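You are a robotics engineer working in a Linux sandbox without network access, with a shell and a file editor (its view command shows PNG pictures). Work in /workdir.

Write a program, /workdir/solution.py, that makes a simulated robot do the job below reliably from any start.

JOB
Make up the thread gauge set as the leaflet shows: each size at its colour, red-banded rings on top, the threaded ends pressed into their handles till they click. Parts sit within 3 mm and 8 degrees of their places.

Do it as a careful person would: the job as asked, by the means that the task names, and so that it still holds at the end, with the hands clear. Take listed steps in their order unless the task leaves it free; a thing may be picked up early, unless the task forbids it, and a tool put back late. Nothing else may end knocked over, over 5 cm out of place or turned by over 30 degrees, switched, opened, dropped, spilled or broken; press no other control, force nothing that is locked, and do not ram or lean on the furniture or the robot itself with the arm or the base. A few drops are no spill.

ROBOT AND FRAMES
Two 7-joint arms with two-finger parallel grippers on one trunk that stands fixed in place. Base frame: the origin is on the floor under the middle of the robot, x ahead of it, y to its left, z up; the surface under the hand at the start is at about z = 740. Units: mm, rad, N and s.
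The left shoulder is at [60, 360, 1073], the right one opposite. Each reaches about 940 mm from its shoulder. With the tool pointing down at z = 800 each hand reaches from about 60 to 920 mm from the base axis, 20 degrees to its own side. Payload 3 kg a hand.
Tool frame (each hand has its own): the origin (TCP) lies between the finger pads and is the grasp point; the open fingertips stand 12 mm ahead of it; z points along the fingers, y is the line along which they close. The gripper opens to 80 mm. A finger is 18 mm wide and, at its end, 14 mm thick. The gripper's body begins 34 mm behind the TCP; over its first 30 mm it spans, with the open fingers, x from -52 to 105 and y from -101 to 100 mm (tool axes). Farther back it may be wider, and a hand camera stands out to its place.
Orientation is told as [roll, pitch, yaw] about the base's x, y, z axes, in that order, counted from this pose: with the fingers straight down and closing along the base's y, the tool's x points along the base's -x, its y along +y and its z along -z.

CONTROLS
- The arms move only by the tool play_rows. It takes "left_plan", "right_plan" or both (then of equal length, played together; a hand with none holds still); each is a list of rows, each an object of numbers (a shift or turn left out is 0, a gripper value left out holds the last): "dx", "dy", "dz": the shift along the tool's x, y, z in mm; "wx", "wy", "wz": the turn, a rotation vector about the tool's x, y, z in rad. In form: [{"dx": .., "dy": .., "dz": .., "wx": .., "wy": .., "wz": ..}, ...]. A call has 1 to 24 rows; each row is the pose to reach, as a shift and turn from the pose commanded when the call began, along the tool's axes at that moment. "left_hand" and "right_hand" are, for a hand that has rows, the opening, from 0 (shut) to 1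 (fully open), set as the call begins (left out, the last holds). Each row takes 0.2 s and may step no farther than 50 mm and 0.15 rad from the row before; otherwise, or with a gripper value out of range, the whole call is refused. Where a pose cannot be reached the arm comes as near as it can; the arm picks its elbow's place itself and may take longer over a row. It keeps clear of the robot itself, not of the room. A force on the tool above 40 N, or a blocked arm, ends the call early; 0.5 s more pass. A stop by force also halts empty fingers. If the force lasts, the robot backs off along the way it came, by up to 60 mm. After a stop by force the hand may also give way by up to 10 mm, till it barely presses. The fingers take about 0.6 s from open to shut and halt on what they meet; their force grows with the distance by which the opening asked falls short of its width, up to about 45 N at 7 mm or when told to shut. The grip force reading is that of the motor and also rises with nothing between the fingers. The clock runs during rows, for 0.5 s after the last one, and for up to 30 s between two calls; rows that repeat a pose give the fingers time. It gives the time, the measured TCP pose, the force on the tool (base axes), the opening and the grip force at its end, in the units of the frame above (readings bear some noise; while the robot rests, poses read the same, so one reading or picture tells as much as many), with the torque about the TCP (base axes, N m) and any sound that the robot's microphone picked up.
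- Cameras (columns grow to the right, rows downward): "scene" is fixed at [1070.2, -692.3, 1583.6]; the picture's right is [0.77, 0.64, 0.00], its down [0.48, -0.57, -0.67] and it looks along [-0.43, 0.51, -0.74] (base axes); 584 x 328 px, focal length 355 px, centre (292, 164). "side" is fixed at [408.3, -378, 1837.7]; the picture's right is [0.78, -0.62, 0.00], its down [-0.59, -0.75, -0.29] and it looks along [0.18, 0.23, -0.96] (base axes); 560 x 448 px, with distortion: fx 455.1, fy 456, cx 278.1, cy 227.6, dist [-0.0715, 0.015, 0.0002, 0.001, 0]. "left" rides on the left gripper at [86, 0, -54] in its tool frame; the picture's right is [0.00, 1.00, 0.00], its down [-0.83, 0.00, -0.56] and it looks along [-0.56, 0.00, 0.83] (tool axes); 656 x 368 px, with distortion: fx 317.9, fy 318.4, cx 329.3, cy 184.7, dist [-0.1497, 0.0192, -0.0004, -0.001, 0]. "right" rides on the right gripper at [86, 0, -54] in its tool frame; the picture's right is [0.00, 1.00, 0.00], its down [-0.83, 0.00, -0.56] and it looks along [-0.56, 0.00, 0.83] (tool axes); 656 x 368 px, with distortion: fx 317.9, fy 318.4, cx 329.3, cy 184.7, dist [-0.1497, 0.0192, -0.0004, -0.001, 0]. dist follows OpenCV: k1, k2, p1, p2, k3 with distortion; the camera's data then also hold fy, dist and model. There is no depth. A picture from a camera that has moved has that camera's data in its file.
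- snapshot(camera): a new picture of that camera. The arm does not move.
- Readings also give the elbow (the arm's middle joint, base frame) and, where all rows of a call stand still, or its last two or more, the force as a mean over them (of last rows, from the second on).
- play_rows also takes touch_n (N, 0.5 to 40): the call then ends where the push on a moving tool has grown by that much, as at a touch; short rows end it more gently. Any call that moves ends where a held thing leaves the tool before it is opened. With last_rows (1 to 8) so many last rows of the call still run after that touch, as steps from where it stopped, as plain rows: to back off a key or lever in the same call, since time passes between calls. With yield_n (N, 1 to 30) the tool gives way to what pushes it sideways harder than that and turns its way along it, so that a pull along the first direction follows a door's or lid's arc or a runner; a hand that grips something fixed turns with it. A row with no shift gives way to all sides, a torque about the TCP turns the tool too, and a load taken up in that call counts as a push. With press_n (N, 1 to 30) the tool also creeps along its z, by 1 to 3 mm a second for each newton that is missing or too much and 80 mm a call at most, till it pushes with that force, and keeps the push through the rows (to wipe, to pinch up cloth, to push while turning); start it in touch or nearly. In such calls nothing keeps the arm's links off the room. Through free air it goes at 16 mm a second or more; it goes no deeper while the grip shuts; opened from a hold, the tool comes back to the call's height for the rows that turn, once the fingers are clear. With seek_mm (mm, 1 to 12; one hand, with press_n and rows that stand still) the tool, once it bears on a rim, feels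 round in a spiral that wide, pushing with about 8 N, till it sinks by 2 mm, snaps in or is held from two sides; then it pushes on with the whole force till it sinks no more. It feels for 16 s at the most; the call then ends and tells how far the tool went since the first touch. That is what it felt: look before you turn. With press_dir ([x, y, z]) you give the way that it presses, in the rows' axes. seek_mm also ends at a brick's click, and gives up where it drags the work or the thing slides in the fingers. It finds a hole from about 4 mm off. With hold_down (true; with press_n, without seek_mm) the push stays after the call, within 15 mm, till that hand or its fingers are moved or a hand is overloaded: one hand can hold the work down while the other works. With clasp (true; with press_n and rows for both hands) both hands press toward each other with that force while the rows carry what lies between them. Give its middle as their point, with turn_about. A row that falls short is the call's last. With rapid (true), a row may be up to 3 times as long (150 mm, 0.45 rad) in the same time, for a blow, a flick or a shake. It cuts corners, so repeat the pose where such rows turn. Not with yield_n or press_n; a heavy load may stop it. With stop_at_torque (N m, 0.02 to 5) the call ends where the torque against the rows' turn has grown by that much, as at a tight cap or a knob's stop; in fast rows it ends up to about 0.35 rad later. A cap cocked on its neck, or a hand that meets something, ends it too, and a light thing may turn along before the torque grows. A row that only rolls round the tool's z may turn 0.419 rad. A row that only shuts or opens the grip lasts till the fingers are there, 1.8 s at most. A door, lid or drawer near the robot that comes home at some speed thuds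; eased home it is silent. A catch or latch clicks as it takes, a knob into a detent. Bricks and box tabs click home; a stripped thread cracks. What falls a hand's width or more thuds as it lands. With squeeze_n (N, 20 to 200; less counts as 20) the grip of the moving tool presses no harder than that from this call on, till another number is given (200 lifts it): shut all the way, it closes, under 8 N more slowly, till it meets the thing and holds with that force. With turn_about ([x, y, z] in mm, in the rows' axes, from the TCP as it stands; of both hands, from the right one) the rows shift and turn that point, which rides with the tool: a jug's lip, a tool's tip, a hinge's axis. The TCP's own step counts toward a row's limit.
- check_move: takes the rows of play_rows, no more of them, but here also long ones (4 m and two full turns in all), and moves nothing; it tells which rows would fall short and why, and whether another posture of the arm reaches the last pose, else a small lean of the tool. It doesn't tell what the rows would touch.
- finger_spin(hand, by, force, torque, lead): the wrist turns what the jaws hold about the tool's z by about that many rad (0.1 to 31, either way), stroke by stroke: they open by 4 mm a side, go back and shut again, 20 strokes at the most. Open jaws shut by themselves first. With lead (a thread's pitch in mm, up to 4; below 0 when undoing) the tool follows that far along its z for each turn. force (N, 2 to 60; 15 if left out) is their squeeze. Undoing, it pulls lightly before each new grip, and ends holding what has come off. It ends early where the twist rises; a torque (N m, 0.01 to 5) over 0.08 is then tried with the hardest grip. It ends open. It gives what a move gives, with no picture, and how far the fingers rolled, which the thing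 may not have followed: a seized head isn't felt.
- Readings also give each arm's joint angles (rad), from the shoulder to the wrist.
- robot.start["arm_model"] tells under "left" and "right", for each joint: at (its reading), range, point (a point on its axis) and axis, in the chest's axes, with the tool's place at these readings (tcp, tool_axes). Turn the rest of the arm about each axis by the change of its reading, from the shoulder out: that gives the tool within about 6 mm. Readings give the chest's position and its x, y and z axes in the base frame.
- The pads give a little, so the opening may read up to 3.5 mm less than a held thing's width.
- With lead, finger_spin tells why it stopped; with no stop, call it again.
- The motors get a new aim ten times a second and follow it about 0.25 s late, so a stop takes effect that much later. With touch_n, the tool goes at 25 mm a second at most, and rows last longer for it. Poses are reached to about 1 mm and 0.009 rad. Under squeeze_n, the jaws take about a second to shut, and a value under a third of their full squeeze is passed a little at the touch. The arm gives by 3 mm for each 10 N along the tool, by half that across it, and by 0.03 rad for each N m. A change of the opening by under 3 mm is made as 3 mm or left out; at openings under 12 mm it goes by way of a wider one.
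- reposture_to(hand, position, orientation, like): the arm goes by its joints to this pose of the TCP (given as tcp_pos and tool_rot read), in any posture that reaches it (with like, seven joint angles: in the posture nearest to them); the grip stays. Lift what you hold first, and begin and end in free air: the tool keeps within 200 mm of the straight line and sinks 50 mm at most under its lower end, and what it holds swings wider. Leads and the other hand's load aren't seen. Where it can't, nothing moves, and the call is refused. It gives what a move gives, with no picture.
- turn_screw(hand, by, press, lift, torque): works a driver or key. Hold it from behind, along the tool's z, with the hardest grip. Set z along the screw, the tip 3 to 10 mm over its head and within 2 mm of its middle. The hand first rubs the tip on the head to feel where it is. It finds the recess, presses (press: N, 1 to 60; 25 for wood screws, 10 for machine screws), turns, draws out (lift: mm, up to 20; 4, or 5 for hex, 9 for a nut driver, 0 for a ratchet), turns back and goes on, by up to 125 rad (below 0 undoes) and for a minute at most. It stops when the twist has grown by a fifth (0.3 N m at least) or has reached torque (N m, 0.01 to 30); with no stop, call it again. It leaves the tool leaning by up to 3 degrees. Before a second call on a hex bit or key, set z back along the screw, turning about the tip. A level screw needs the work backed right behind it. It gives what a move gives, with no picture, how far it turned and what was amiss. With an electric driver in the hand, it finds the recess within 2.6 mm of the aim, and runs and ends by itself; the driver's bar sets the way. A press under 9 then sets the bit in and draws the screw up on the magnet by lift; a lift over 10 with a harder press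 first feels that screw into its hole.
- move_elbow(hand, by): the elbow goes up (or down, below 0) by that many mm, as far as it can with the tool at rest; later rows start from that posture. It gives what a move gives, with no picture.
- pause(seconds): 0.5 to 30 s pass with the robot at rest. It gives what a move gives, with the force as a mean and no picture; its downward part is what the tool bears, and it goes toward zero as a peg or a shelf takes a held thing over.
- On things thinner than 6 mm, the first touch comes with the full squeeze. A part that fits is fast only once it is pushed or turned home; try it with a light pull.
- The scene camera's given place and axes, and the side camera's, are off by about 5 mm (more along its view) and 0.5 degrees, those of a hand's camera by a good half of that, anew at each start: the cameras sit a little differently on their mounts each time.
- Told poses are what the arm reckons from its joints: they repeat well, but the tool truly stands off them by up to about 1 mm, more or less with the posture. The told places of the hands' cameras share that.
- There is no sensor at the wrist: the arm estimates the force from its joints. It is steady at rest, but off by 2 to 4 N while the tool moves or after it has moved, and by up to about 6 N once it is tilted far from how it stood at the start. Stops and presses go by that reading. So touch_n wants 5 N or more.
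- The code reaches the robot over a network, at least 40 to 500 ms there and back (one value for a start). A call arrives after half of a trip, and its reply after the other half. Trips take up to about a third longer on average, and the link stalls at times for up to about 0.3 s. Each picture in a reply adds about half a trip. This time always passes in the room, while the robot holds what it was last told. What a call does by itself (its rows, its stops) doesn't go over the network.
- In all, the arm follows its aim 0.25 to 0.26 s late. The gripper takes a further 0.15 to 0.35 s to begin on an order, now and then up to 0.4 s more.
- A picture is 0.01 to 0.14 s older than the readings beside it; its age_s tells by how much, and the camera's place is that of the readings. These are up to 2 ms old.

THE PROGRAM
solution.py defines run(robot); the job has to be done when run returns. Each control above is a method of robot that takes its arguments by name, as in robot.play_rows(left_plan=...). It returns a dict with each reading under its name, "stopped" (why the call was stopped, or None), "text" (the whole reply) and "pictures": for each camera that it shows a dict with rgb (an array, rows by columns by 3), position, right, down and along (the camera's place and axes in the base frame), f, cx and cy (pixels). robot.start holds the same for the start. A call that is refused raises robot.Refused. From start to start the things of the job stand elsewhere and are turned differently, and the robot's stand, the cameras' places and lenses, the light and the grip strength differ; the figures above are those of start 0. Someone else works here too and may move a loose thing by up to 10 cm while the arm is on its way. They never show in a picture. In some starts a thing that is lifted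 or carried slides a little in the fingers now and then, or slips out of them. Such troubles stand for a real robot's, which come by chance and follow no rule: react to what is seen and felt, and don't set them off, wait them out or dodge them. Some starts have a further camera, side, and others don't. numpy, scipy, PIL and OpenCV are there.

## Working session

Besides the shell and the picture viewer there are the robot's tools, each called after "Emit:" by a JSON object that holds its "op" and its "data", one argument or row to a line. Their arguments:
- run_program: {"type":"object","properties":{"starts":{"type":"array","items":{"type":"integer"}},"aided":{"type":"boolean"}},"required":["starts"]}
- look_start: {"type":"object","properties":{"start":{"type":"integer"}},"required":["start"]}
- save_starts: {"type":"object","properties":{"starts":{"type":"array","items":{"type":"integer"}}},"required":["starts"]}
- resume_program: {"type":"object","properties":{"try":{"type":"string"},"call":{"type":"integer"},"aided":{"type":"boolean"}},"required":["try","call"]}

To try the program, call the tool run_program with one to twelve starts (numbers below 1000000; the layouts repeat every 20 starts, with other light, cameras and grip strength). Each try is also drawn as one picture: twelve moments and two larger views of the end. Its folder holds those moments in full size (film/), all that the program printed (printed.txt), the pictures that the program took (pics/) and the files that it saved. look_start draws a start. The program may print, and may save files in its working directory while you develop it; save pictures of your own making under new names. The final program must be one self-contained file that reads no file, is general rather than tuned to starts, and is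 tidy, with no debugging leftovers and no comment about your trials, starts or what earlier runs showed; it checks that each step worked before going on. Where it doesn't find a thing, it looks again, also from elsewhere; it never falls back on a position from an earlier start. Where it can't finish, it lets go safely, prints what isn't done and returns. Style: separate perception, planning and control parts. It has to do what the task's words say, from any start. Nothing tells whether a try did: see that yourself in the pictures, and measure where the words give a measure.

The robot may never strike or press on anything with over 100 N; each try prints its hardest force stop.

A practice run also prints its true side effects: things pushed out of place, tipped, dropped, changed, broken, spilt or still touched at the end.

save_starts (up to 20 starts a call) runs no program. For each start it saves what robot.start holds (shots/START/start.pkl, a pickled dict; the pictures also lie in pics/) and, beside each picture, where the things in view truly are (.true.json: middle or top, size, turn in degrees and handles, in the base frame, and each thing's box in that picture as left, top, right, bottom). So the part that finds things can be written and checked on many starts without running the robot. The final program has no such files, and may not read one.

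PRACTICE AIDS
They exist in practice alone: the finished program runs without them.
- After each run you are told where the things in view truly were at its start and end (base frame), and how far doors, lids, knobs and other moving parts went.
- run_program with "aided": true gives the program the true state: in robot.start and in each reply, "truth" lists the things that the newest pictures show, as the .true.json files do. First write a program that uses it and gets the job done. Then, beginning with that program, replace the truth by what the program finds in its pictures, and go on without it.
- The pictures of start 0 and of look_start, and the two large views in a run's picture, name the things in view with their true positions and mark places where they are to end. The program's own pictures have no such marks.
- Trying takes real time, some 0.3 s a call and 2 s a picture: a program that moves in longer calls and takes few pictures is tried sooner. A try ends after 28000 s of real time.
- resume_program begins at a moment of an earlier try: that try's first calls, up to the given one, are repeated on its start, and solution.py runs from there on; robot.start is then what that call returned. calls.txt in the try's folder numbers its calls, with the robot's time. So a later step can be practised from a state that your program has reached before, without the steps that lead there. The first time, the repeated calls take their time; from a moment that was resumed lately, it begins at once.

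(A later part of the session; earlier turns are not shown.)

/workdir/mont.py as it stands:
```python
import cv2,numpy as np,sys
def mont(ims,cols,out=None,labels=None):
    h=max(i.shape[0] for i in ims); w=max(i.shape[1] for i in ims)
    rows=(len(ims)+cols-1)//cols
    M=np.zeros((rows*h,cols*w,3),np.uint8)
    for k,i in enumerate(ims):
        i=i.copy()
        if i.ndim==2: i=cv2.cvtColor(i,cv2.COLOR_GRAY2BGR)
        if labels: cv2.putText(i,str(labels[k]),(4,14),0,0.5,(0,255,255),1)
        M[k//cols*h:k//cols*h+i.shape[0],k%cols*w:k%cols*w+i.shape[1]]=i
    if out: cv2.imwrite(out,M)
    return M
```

View /workdir/v/a.png

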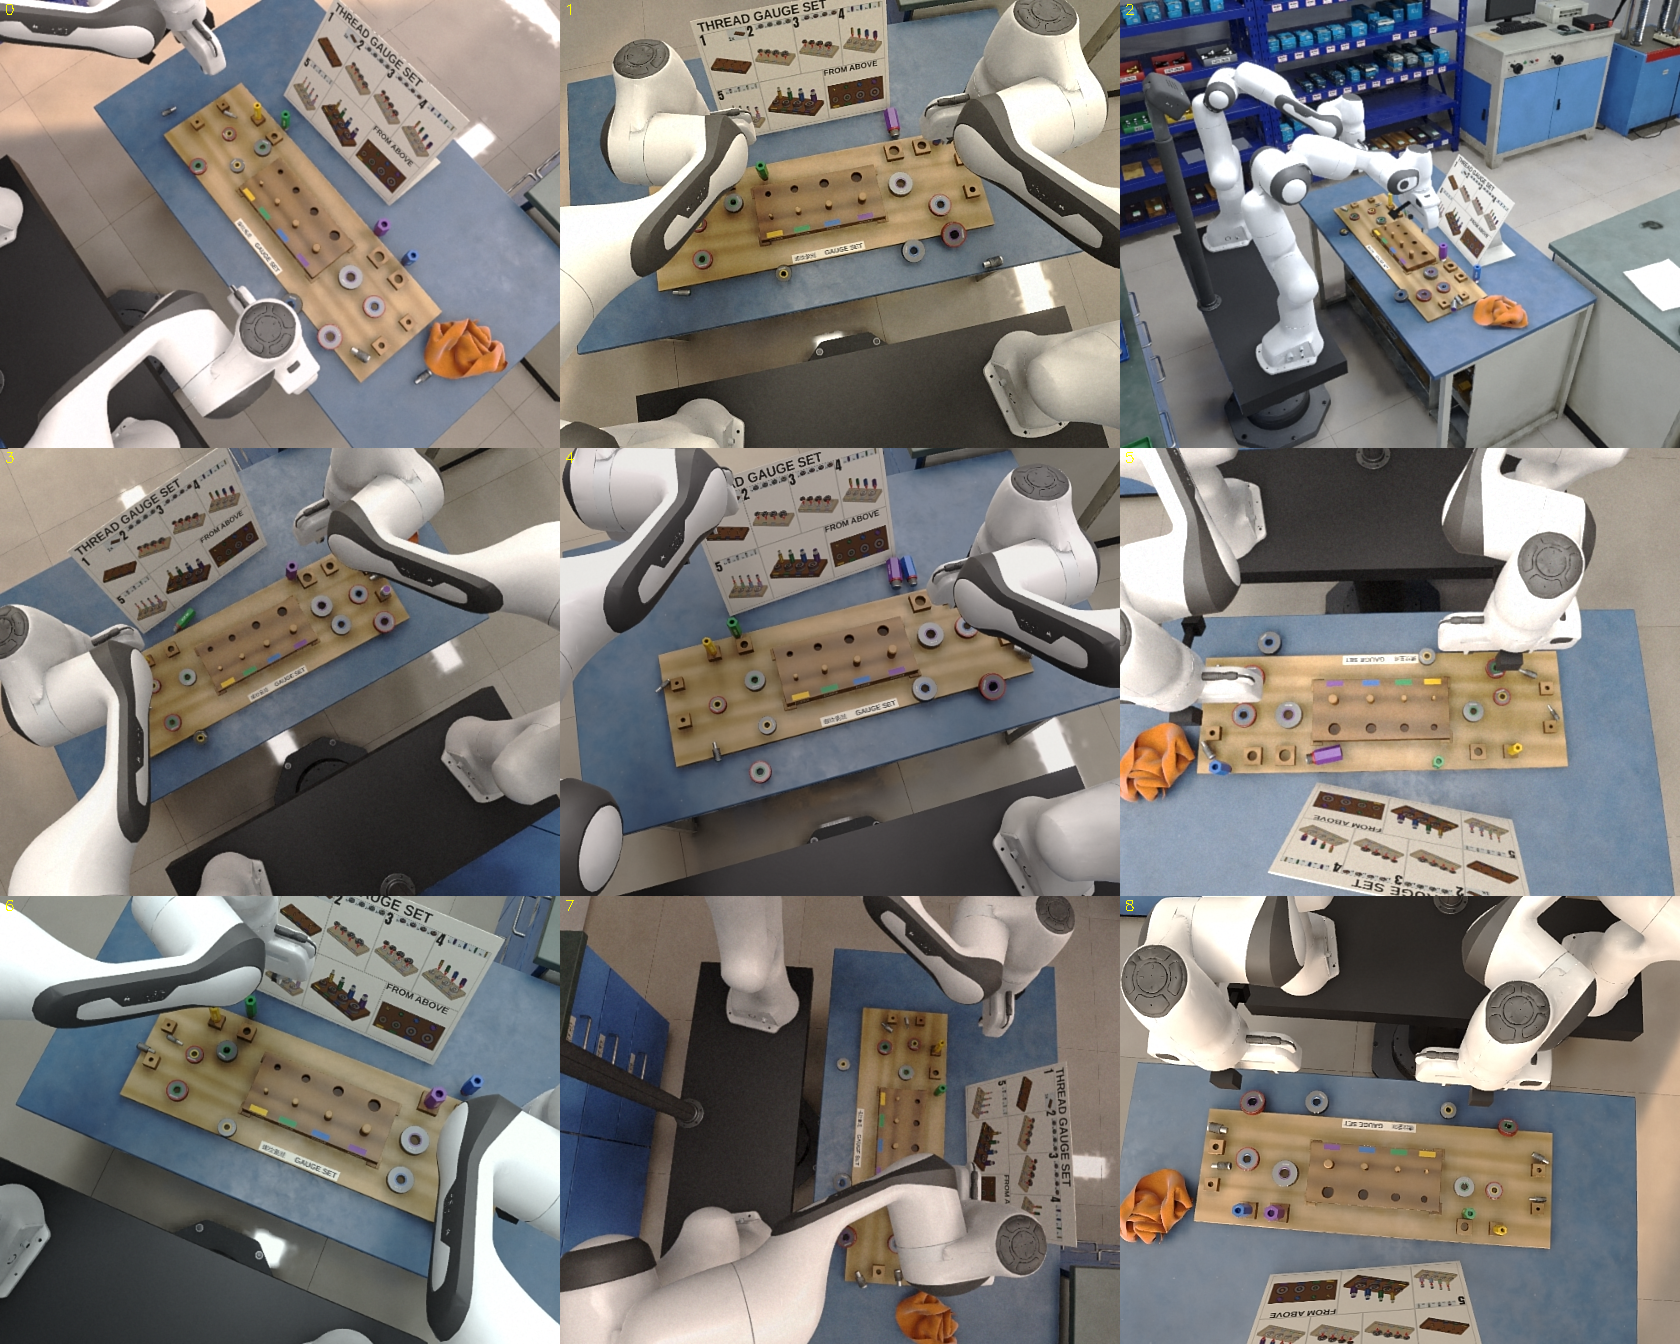

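View /workdir/v/b.png

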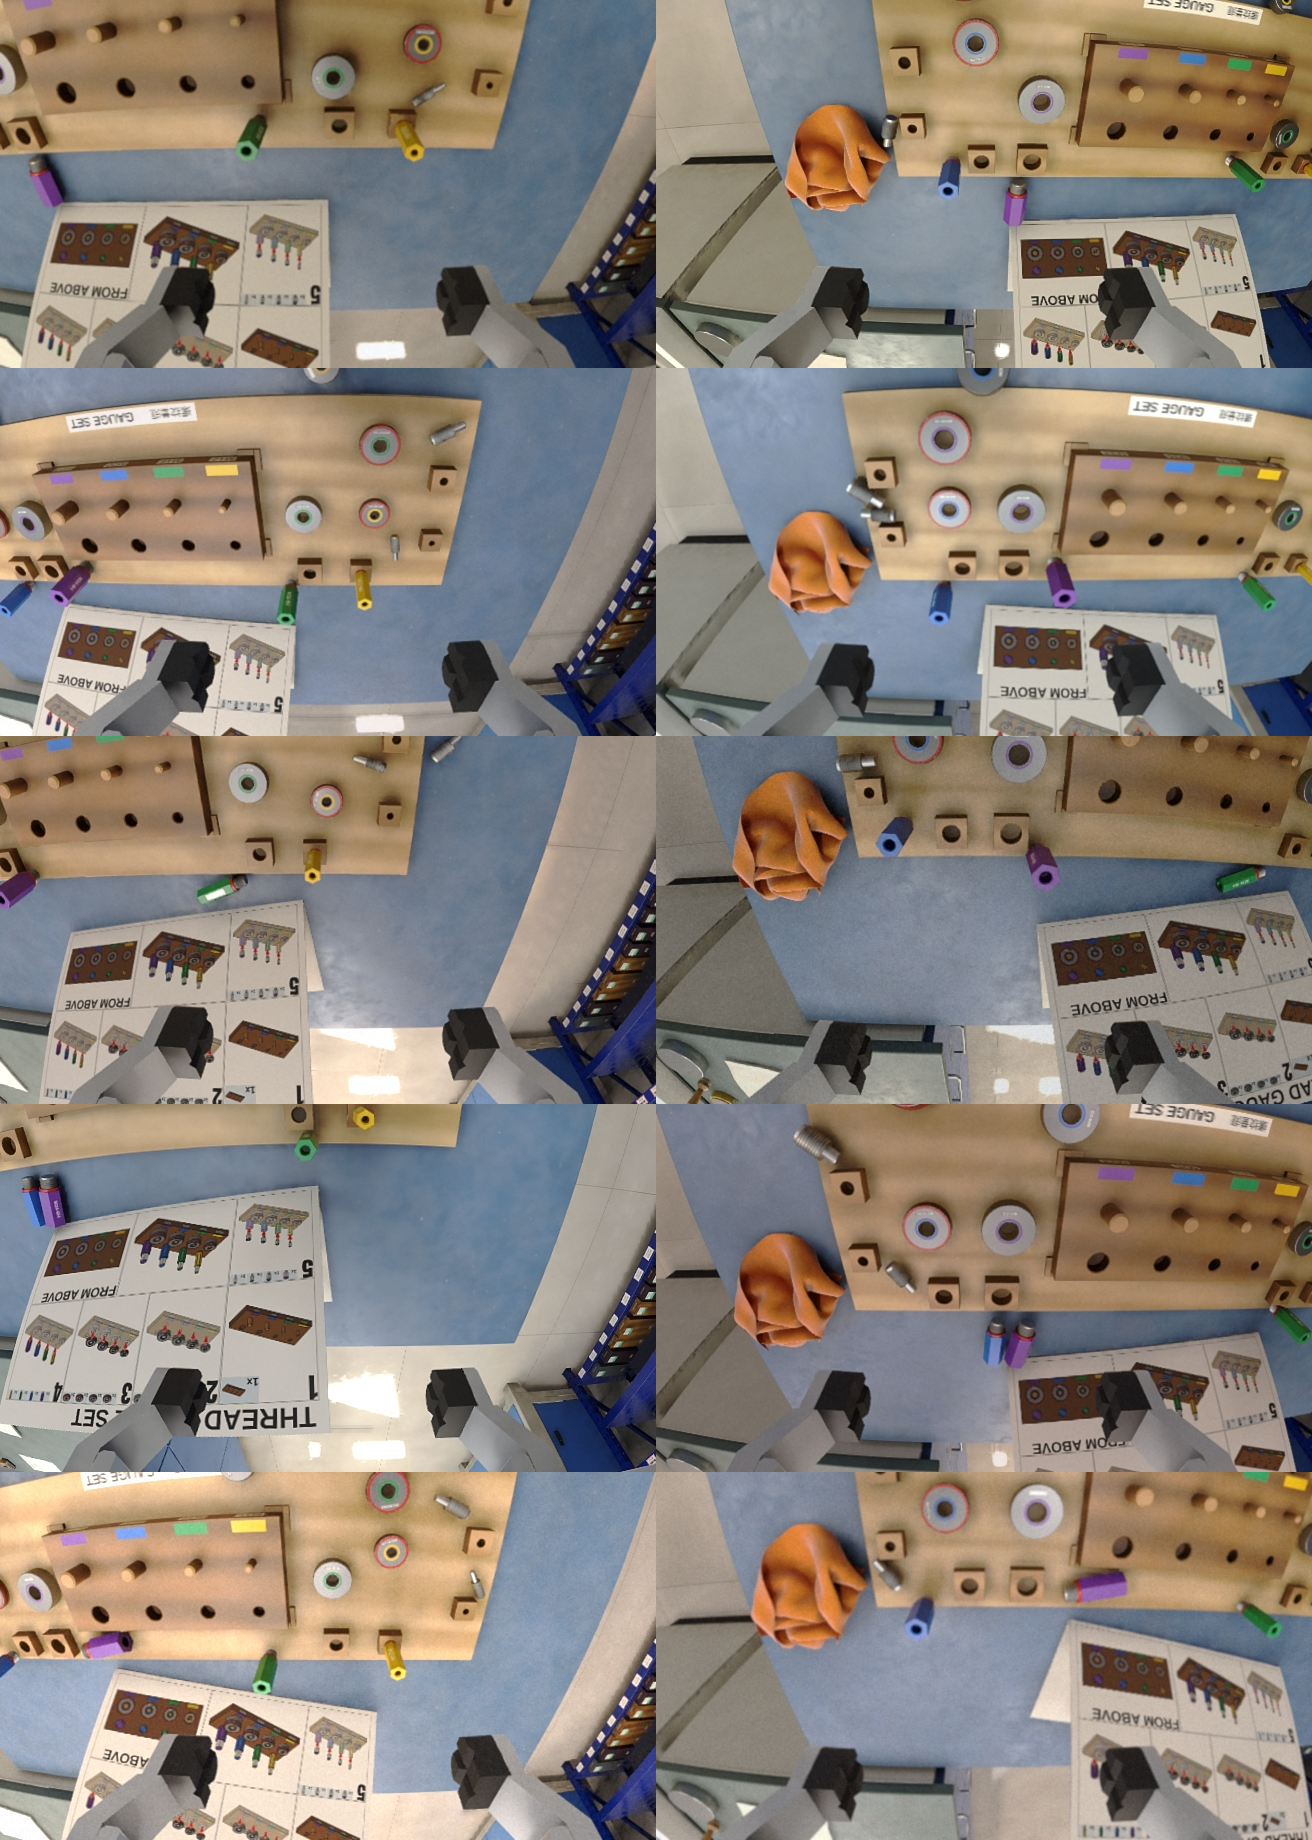

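```bash
cd /workdir; cat > solution.py <<'E'
import numpy as np, os, sys, pickle, time
from scipy.spatial.transform import Rotation as Rot
R0=np.diag([-1.,1,-1])
def rot_of(rpy): return Rot.from_euler('xyz',rpy).as_matrix()@R0
class Arm:
    def __init__(s,robot,side):
        s.r=robot; s.side=side; s.last=robot.start
        s.p=np.array(robot.start[side+'_tcp_pos']); s.R=rot_of(robot.start[side+'_tool_rot'])
    def go(s,p,R,**kw):
        p=np.array(p,float)
        d=s.R.T@(p-s.p); w=Rot.from_matrix(s.R.T@R).as_rotvec()
        n=int(max(1,np.ceil(np.linalg.norm(d)/40),np.ceil(np.linalg.norm(w)/0.14)))
        n=min(n,24)
        rows=[dict(zip(['dx','dy','dz','wx','wy','wz'],map(float,np.r_[d,w]*(k+1)/n))) for k in range(n)]
        t=time.time()
        o=s.r.play_rows(**{s.side+'_plan':rows},**kw)
        s.p=p; s.R=R; s.last=o
        print('go',s.side,p,o[s.side+'_tcp_pos'],o[s.side+'_tool_rot'],o['stopped'],list(o.get('pictures',{})),round(time.time()-t,2),o['clock'])
        return o
    def snap(s):
        t=time.time()
        o=s.r.snapshot(camera=s.side); print('snap',time.time()-t,o['clock']); return o
def run(robot):
    print(os.getcwd(),sys.path,os.listdir('.'),os.cpu_count())
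    print([a for a in dir(robot) if not a.startswith('_')])
    L=Arm(robot,'left'); Rr=Arm(robot,'right')
    o=Rr.go([500,-450,1000],R0); print(o['text'])
    L.go([700,-90,1080],rot_of([0,-0.45,0])); o=L.snap(); print(o['text'])
    L.go([780,-20,1010],rot_of([0,-0.45,0])); L.snap()
    L.go([780,-160,1010],rot_of([0,-0.45,0])); L.snap()
    L.go([700,-110,900],rot_of([0,0,0])); L.snap()
    L.go([690,-50,850],rot_of([0,0,0])); L.snap()
    L.go([690,-170,850],rot_of([0,0,0])); L.snap()
    L.go([620,-110,860],rot_of([0,-0.4,0])); L.snap()
    L.go([700,-110,900],rot_of([0,0.55,0])); L.snap()
    L.go([690,110,880],rot_of([0,0,0])); L.snap()
    L.go([690,190,810],rot_of([0,0,0])); L.snap()
    L.go([590,128,800],rot_of([0,0,0])); L.snap()
    L.go([620,317,790],rot_of([0,0,0])); L.snap()
    L.go([620,317,1000],rot_of([0,0,0]))
    Rr.go([610,-483,805],R0); Rr.snap()
    Rr.go([560,-297,805],R0); Rr.snap()
    Rr.go([700,-380,830],R0); Rr.snap()
    Rr.go([730,-340,830],rot_of([0,-0.4,0])); Rr.snap()
    Rr.go([800,-340,880],R0); Rr.snap()
    Rr.go([690,-600,880],R0); Rr.snap()
    rows=[dict(dx=0,dy=0,dz=-100,wy=1.0)]
    print(robot.check_move(right_plan=rows))
E
```

```text
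(no output)
```

Emit:
{"op": "run_program", "data": {
  "starts": [0],
  "aided": true
}}

```text
start 0: the program crashed; ended at 4 s after 3 calls; force stops 0; side effects: none; picture: runs/003_start0/film.png
truly, at the start (base frame, mm): twelve millimetre go ring middle [630.0, 66.0, 759.0], turned -172.0 degrees; twelve millimetre no-go ring middle [668.0, 153.0, 757.0], turned -90.0 degrees; yellow plug gauge handle middle [755.0, 140.0, 791.0], turned -90.0 degrees; sixteen millimetre go ring middle [712.0, 65.0, 760.0], turned 114.0 degrees; sixteen millimetre no-go ring middle [550.0, 128.0, 758.0], turned -26.0 degrees; green plug gauge handle middle [801.0, 82.0, 777.0], turned -85.0 degrees; twenty millimetre go ring middle [517.0, -297.0, 757.0], turned 119.0 degrees; twenty millimetre no-go ring middle [668.0, -423.0, 758.0], turned -90.0 degrees; blue plug gauge handle middle [805.0, -389.0, 777.0], turned -75.0 degrees; twenty-four millimetre go ring middle [668.0, -335.0, 762.0], turned -90.0 degrees; twenty-four millimetre no-go ring middle [541.0, -411.0, 759.0], turned 81.0 degrees; purple plug gauge handle middle [802.0, -291.0, 777.0], turned 6.0 degrees; twelve millimetre go end middle [705.0, 197.0, 758.0], turned -154.0 degrees; sixteen millimetre go end middle [583.0, 317.0, 748.0], turned 82.0 degrees; twenty millimetre go end middle [650.0, -616.0, 750.0], turned -95.0 degrees; twenty-four millimetre go end middle [568.0, -483.0, 764.0], turned -160.0 degrees
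truly, at the end (base frame, mm): twelve millimetre go ring middle [630.0, 66.0, 759.0], turned -172.0 degrees; twelve millimetre no-go ring middle [668.0, 153.0, 757.0], turned -90.0 degrees; yellow plug gauge handle middle [755.0, 140.0, 791.0], turned -90.0 degrees; sixteen millimetre go ring middle [712.0, 65.0, 760.0], turned 114.0 degrees; sixteen millimetre no-go ring middle [550.0, 128.0, 758.0], turned -26.0 degrees; green plug gauge handle middle [801.0, 82.0, 777.0], turned -85.0 degrees; twenty millimetre go ring middle [517.0, -297.0, 757.0], turned 119.0 degrees; twenty millimetre no-go ring middle [668.0, -423.0, 758.0], turned -90.0 degrees; blue plug gauge handle middle [805.0, -389.0, 777.0], turned -75.0 degrees; twenty-four millimetre go ring middle [668.0, -335.0, 762.0], turned -90.0 degrees; twenty-four millimetre no-go ring middle [541.0, -411.0, 759.0], turned 81.0 degrees; purple plug gauge handle middle [802.0, -291.0, 777.0], turned 6.0 degrees; twelve millimetre go end middle [705.0, 197.0, 758.0], turned -154.0 degrees; sixteen millimetre go end middle [583.0, 317.0, 748.0], turned 82.0 degrees; twenty millimetre go end middle [650.0, -616.0, 750.0], turned -95.0 degrees; twenty-four millimetre go end middle [568.0, -483.0, 764.0], turned -160.0 degrees
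['Refused', 'start']
go right [ 500. -450. 1000.] [499.6, -450.7, 999.9] [0.002, 0.002, 0.0] None [] 1.07 1.4
clock: 1.4
left_tcp_pos: [641.4, 187.5, 1084.5]
left_tool_rot: [0.0, -0.002, 0.0]
left_force: [2.3, -0.6, 1.1]
left_wrist_torque: [0.0, 0.22, 0.03]
left_finger_gap: 79.9
left_grip_force: 0.0
left_joint angles: [0.206, 0.168, 0.087, 1.819, -0.016, 1.154, 0.3]
left_elbow: [188.9, 324.9, 1371.0]
right_tcp_pos: [499.6, -450.7, 999.9]
right_tool_rot: [0.002, 0.002, 0.0]
right_force: [1.4, -0.3, 1.3]
right_wrist_torque: [0.05, 0.18, -0.05]
right_finger_gap: 79.9
right_grip_force: 0.0
right_joint angles: [-0.106, -0.197, -0.098, 2.491, -0.023, 0.85, -0.187]
right_elbow: [77.0, -369.9, 1399.0]
right joints allow a turn about the tool's z of: [2.269, -3.491]
chest position: [-0.2, 0.1, 1073.1]
chest axes: [[1.0, 0.0, 0.0001], [0.0, 1.0, -0.0001], [-0.0001, 0.0001, 1.0]]
go left [ 700.  -90. 1080.] [700.4, -90.1, 1080.6] [0.0, -0.452, 0.004] None [] 1.61 3.5
Traceback (most recent call last):
  File "solution.py", line 28, in run
    L.go([700,-90,1080],rot_of([0,-0.45,0])); o=L.snap(); print(o['text'])
                                                ~~~~~~^^
  File "solution.py", line 22, in snap
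    o=s.r.snapshot(camera=s.side); print('snap',time.time()-t,o['clock']); return o
                                                              ~^^^^^^^^^
KeyError: 'clock'
```

```bash
cd /workdir; sed -i "s/print('snap',time.time()-t,o\['clock'\])/print('snap',time.time()-t,list(o))/" solution.py
```

```text
(no output)
```

Emit:
{"op": "run_program", "data": {
  "starts": [0],
  "aided": true
}}

```text
start 0: the program ran to its end; ended at 33 s after 39 calls; force stops 1, the hardest at 40 N; side effects: none; picture: runs/004_start0/film.png
truly, at the start (base frame, mm): twelve millimetre go ring middle [630.0, 66.0, 759.0], turned -172.0 degrees; twelve millimetre no-go ring middle [668.0, 153.0, 757.0], turned -90.0 degrees; yellow plug gauge handle middle [755.0, 140.0, 791.0], turned -90.0 degrees; sixteen millimetre go ring middle [712.0, 65.0, 760.0], turned 114.0 degrees; sixteen millimetre no-go ring middle [550.0, 128.0, 758.0], turned -26.0 degrees; green plug gauge handle middle [801.0, 82.0, 777.0], turned -85.0 degrees; twenty millimetre go ring middle [517.0, -297.0, 757.0], turned 119.0 degrees; twenty millimetre no-go ring middle [668.0, -423.0, 758.0], turned -90.0 degrees; blue plug gauge handle middle [805.0, -389.0, 777.0], turned -75.0 degrees; twenty-four millimetre go ring middle [668.0, -335.0, 762.0], turned -90.0 degrees; twenty-four millimetre no-go ring middle [541.0, -411.0, 759.0], turned 81.0 degrees; purple plug gauge handle middle [802.0, -291.0, 777.0], turned 6.0 degrees; twelve millimetre go end middle [705.0, 197.0, 758.0], turned -154.0 degrees; sixteen millimetre go end middle [583.0, 317.0, 748.0], turned 82.0 degrees; twenty millimetre go end middle [650.0, -616.0, 750.0], turned -95.0 degrees; twenty-four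 millimetre go end middle [568.0, -483.0, 764.0], turned -160.0 degrees
truly, at the end (base frame, mm): twelve millimetre go ring middle [598.0, 62.0, 759.0], turned -169.0 degrees; twelve millimetre no-go ring middle [636.0, 155.0, 757.0], turned -97.0 degrees; yellow plug gauge handle middle [719.0, 145.0, 791.0], turned -87.0 degrees; sixteen millimetre go ring middle [679.0, 65.0, 760.0], turned 117.0 degrees; sixteen millimetre no-go ring middle [514.0, 119.0, 758.0], turned -23.0 degrees; green plug gauge handle middle [801.0, 82.0, 777.0], turned -85.0 degrees; twenty millimetre go ring middle [500.0, -307.0, 756.0], turned 120.0 degrees; twenty millimetre no-go ring middle [662.0, -424.0, 758.0], turned -87.0 degrees; blue plug gauge handle middle [805.0, -389.0, 777.0], turned -75.0 degrees; twenty-four millimetre go ring middle [657.0, -336.0, 762.0], turned -87.0 degrees; twenty-four millimetre no-go ring middle [534.0, -419.0, 759.0], turned 84.0 degrees; purple plug gauge handle middle [802.0, -291.0, 777.0], turned 6.0 degrees; twelve millimetre go end middle [651.0, 192.0, 758.0], turned 41.0 degrees; sixteen millimetre go end middle [583.0, 317.0, 748.0], turned 82.0 degrees; twenty millimetre go end middle [650.0, -616.0, 750.0], turned -95.0 degrees; twenty-four millimetre go end middle [565.0, -489.0, 764.0], turned -157.0 degrees
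etre go ring', 'centre': [598.0, 62.0, 759.0], 'size': [37.0, 37.0, 14.0], 'yaw': -169.0, 'tilt': 0, 'foot_top_z': [752.0, 766.0]}, {'name': 'twelve millimetre no-go ring', 'centre': [636.0, 155.0, 757.0], 'size': [37.0, 37.0, 11.0], 'yaw': -97.0, 'tilt': 0, 'foot_top_z': [752.0, 763.0]}, {'name': 'yellow plug gauge handle', 'centre': [719.0, 145.0, 791.0], 'size': [17.0, 20.0, 75.0], 'yaw': -87.0, 'tilt': 0, 'foot_top_z': [754.0, 829.0]}, {'name': 'sixteen millimetre go ring', 'centre': [679.0, 65.0, 760.0], 'size': [44.0, 44.0, 16.0], 'yaw': 117.0, 'tilt': 0, 'foot_top_z': [752.0, 768.0]}, {'name': 'sixteen millimetre no-go ring', 'centre': [514.0, 119.0, 758.0], 'size': [44.0, 44.0, 12.0], 'yaw': -23.0, 'tilt': 0, 'foot_top_z': [752.0, 764.0]}, {'name': 'green plug gauge handle', 'centre': [801.0, 82.0, 777.0], 'size': [21.0, 24.0, 75.0], 'yaw': -85.0, 'tilt': 0, 'foot_top_z': [740.0, 815.0]}, {'name': 'twenty millimetre go ring', 'centre': [500.0, -307.0, 756.0], 'size': [52.0, 52.0, 18.0], 'yaw': 120.0, 'tilt': 16, 'foot_top_z': [738.0, 775.0]}, {'name': 'twenty millimetre no-go ring', 'centre': [662.0, -424.0, 758.0], 'size': [52.0, 52.0, 13.0], 'yaw': -87.0, 'tilt': 0, 'foot_top_z': [752.0, 765.0]}, {'name': 'blue plug gauge handle', 'centre': [805.0, -389.0, 777.0], 'size': [25.0, 29.0, 75.0], 'yaw': -75.0, 'tilt': 0, 'foot_top_z': [740.0, 815.0]}, {'name': 'twenty-four millimetre go ring', 'centre': [657.0, -336.0, 762.0], 'size': [57.0, 57.0, 20.0], 'yaw': -87.0, 'tilt': 0, 'foot_top_z': [752.0, 772.0]}, {'name': 'twenty-four millimetre no-go ring', 'centre': [534.0, -419.0, 759.0], 'size': [57.0, 57.0, 14.0], 'yaw': 84.0, 'tilt': 0, 'foot_top_z': [752.0, 766.0]}, {'name': 'purple plug gauge handle', 'centre': [802.0, -291.0, 777.0], 'size': [29.0, 33.0, 75.0],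 'yaw': 6.0, 'tilt': 0, 'foot_top_z': [740.0, 815.0]}, {'name': 'twelve millimetre go end', 'centre': [651.0, 192.0, 758.0], 'size': [12.0, 12.0, 39.0], 'yaw': 41.0, 'tilt': 90, 'foot_top_z': [751.0, 765.0]}, {'name': 'sixteen millimetre go end', 'centre': [583.0, 317.0, 748.0], 'size': [16.0, 16.0, 41.0], 'yaw': 82.0, 'tilt': 90, 'foot_top_z': [738.0, 758.0]}, {'name': 'twenty millimetre go end', 'centre': [650.0, -616.0, 750.0], 'size': [20.0, 20.0, 43.0], 'yaw': -95.0, 'tilt': 90, 'foot_top_z': [736.0, 763.0]}, {'name': 'twenty-four millimetre go end', 'centre': [565.0, -489.0, 764.0], 'size': [24.0, 24.0, 45.0], 'yaw': -157.0, 'tilt': 90, 'foot_top_z': [749.0, 779.0]}], 'pictures': {}}
```

```bash
cd /workdir; cut -c1-400 runs/004_start0/printed.txt | grep -v "^left_\|^right_" ; ls runs/004_start0 runs/004_start0/pics; cat runs/004_start0/calls.txt | cut -c1-200 | head -20
```

```text
['Refused', 'start']
go right [ 500. -450. 1000.] [499.8, -451.1, 999.4] [0.0, 0.0, 0.0] None [] 1.05 1.5
clock: 1.5
right joints allow a turn about the tool's z of: [2.269, -3.491]
chest position: [-0.1, -0.1, 1073.1]
chest axes: [[1.0, 0.0, 0.0], [0.0, 1.0, 0.0], [0.0, 0.0, 1.0]]
go left [ 700.  -90. 1080.] [699.8, -90.0, 1080.5] [0.002, -0.45, 0.002] None [] 1.49 3.7
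snap 1.0042016506195068 ['stopped', 'text', 'taken', 'truth', 'pictures']
taken
go left [ 780.  -20. 1010.] [779.9, -20.2, 1010.9] [-0.002, -0.45, 0.0] None [] 0.95 5.2
snap 0.5828924179077148 ['stopped', 'text', 'taken', 'truth', 'pictures']
go left [ 780. -160. 1010.] [778.9, -127.3, 1009.7] [0.0, -0.45, 0.0] None [] 1.23 6.9
snap 0.5318975448608398 ['stopped', 'text', 'taken', 'truth', 'pictures']
go left [ 700. -110.  900.] [699.2, -77.7, 900.1] [-0.002, -0.005, -0.002] None [] 1.23 8.7
snap 0.577214241027832 ['stopped', 'text', 'taken', 'truth', 'pictures']
go left [690. -50. 850.] [688.6, -17.4, 850.2] [-0.004, -0.007, -0.002] None [] 0.7 9.7
snap 0.558314323425293 ['stopped', 'text', 'taken', 'truth', 'pictures']
go left [ 690. -170.  850.] [689.3, -137.5, 850.4] [0.002, -0.002, 0.0] None [] 0.86 11.1
snap 0.5893042087554932 ['stopped', 'text', 'taken', 'truth', 'pictures']
go left [ 620. -110.  860.] [619.5, -77.8, 860.2] [-0.009, -0.403, 0.003] None [] 0.99 12.6
snap 0.5881006717681885 ['stopped', 'text', 'taken', 'truth', 'pictures']
go left [ 700. -110.  900.] [675.8, -76.7, 888.5] [0.0, 0.288, -0.002] None [] 1.5 14.6
snap 0.599536657333374 ['stopped', 'text', 'taken', 'truth', 'pictures']
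go left [690. 110. 880.] [671.5, 143.1, 867.3] [-0.009, -0.265, 0.0] None [] 1.73 17.1
snap 0.6274456977844238 ['stopped', 'text', 'taken', 'truth', 'pictures']
go left [690. 190. 810.] [689.9, 222.9, 799.7] [-0.006, -0.263, -0.002] None [] 0.86 18.3
snap 0.5199756622314453 ['stopped', 'text', 'taken', 'truth', 'pictures']
go left [590. 128. 800.] [597.6, 161.0, 766.4] [0.0, -0.271, -0.007] None [] 5.58 19.6
snap 0.8444149494171143 ['stopped', 'text', 'taken', 'truth', 'pictures']
go left [620. 317. 790.] [621.6, 313.2, 765.7] [-0.012, -0.265, -0.007] stopped in row 5 (left hand): the force on the tool passed its limit at 40 N (the readings are from after the stop); the commanded pose is now the measured one [] 9.75 21.3
snap 0.7138218879699707 ['stopped', 'text', 'taken', 'truth', 'pictures']
go left [ 620.  317. 1000.] [567.0, 316.6, 967.6] [-0.009, -0.267, -0.007] None [] 1.93 23.2
go right [ 610. -483.  805.] [610.3, -482.3, 805.6] [0.0, 0.002, 0.0] None [] 1.34 24.9
snap 0.5143680572509766 ['stopped', 'text', 'taken', 'truth', 'pictures']
go right [ 560. -297.  805.] [559.2, -297.8, 804.8] [-0.002, 0.0, -0.002] None [] 1.14 26.6
snap 0.5449464321136475 ['stopped', 'text', 'taken', 'truth', 'pictures']
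go right [ 700. -380.  830.] [699.6, -380.1, 830.8] [0.002, 0.002, 0.0] None [] 1.13 28.2
snap 0.5553035736083984 ['stopped', 'text', 'taken', 'truth', 'pictures']
go right [ 730. -340.  830.] [729.5, -340.2, 830.8] [0.0, -0.4, -0.002] None [] 0.9 29.5
snap 0.6456644535064697 ['stopped', 'text', 'taken', 'truth', 'pictures']
go right [ 800. -340.  880.] [799.7, -339.4, 880.4] [0.0, 0.002, 0.0] None [] 0.9 30.7
snap 0.5353131294250488 ['stopped', 'text', 'taken', 'truth', 'pictures']
go right [ 690. -600.  880.] [689.8, -599.6, 879.8] [0.002, -0.003, 0.0] None [] 1.51 33.0
snap 0.48673415184020996 ['stopped', 'text', 'taken', 'truth', 'pictures']
{'stopped': None, 'text': 'right hand would fall short: row 1 (row 1: the arm is stretched; short by 38.0 mm and 0.367 rad; no clear posture reaches the last pose from here)', 'right hand would fall short': 'row 1 (row 1: the arm is stretched; short by 38.0 mm and 0.367 rad; no clear posture reaches the last pose from here)', 'truth': [{'name': 'twelve millimetre go ring', 'centre': [598.0, 62.0, 
runs/004_start0:
calls.txt
film
film.png
pics
printed.txt
solution.py

runs/004_start0/pics:
000_left.json
000_left.png
000_right.json
000_right.png
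000_scene.json
000_scene.png
000_side.json
000_side.png
003_left.json
003_left.png
006_left.json
006_left.png
008_left.json
008_left.png
010_left.json
010_left.png
012_left.json
012_left.png
015_left.json
015_left.png
017_left.json
017_left.png
019_left.json
019_left.png
022_left.json
022_left.png
024_left.json
024_left.png
026_left.json
026_left.png
028_left.json
028_left.png
032_right.json
032_right.png
034_right.json
034_right.png
037_right.json
037_right.png
039_right.json
039_right.png
041_right.json
041_right.png
043_right.json
043_right.png
1 1.5 s play_rows
2 3.7 s play_rows
3 3.8 s snapshot
4 5.2 s play_rows
5 5.2 s snapshot
6 6.9 s play_rows
7 6.9 s snapshot
8 8.7 s play_rows
9 8.7 s snapshot
10 9.7 s play_rows
11 9.8 s snapshot
12 11.1 s play_rows
13 11.1 s snapshot
14 12.6 s play_rows
15 12.6 s snapshot
16 14.6 s play_rows
17 14.7 s snapshot
18 17.1 s play_rows
19 17.1 s snapshot
20 18.3 s play_rows
```

View /workdir/runs/004_start0/film.png

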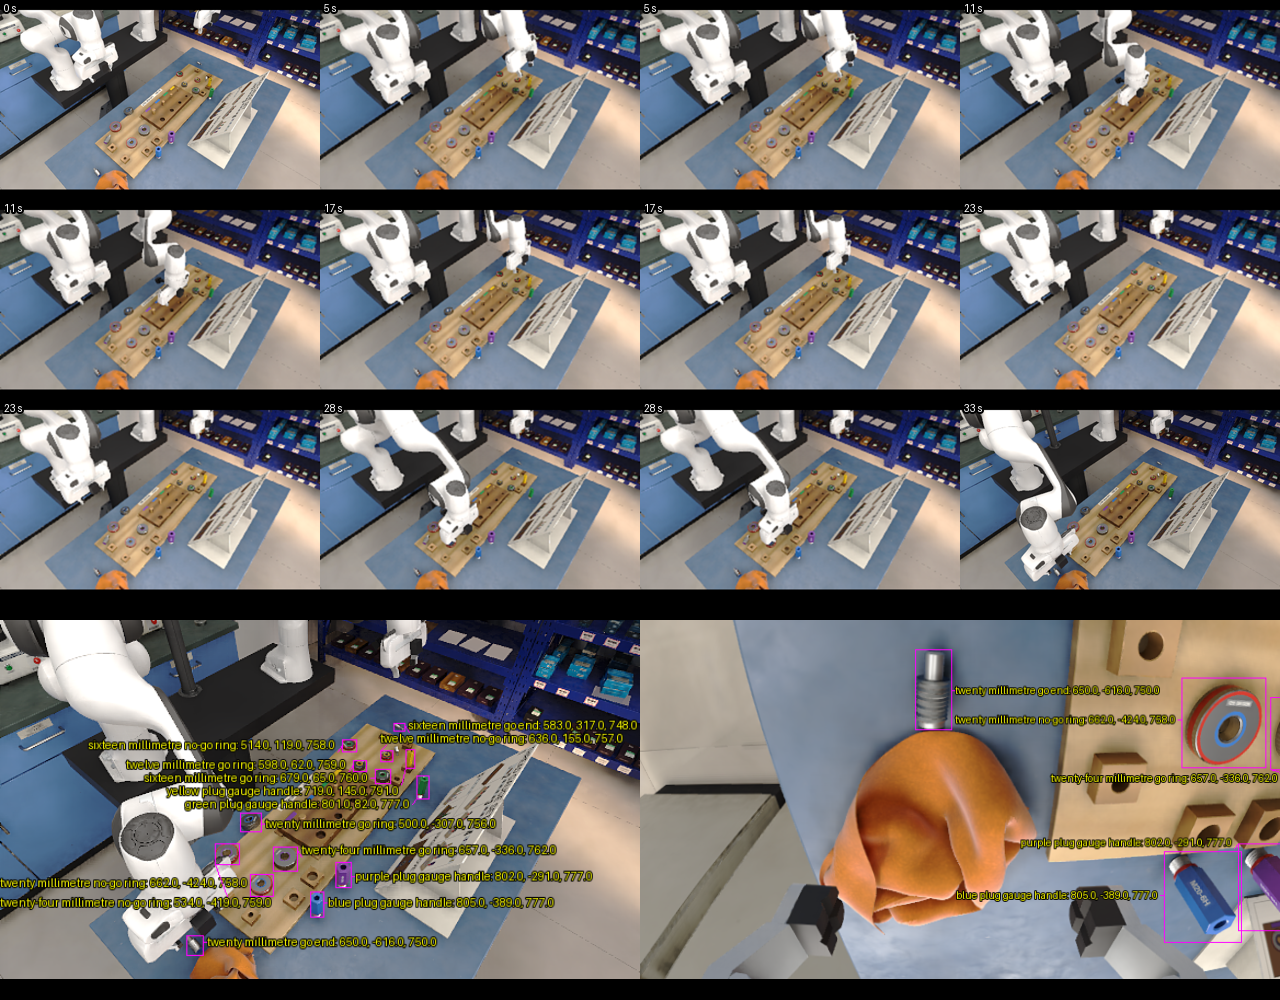

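```bash
cd /workdir; python3 - <<'E'
import cv2,glob
from mont import mont
fs=sorted(glob.glob('runs/004_start0/pics/*.png'))[4:]
ims=[cv2.imread(f) for f in fs]
mont([cv2.resize(cv2.rotate(i,cv2.ROTATE_180),None,fx=2.4,fy=2.4,interpolation=cv2.INTER_CUBIC) for i in ims[:2]],1,'v/a.png')
mont(ims[3:12],3,'v/b.png',[f[-13:] for f in fs[3:12]])
mont(ims[12:],2,'v/c.png',[f[-13:] for f in fs[12:]])
E
```

```text
(no output)
```

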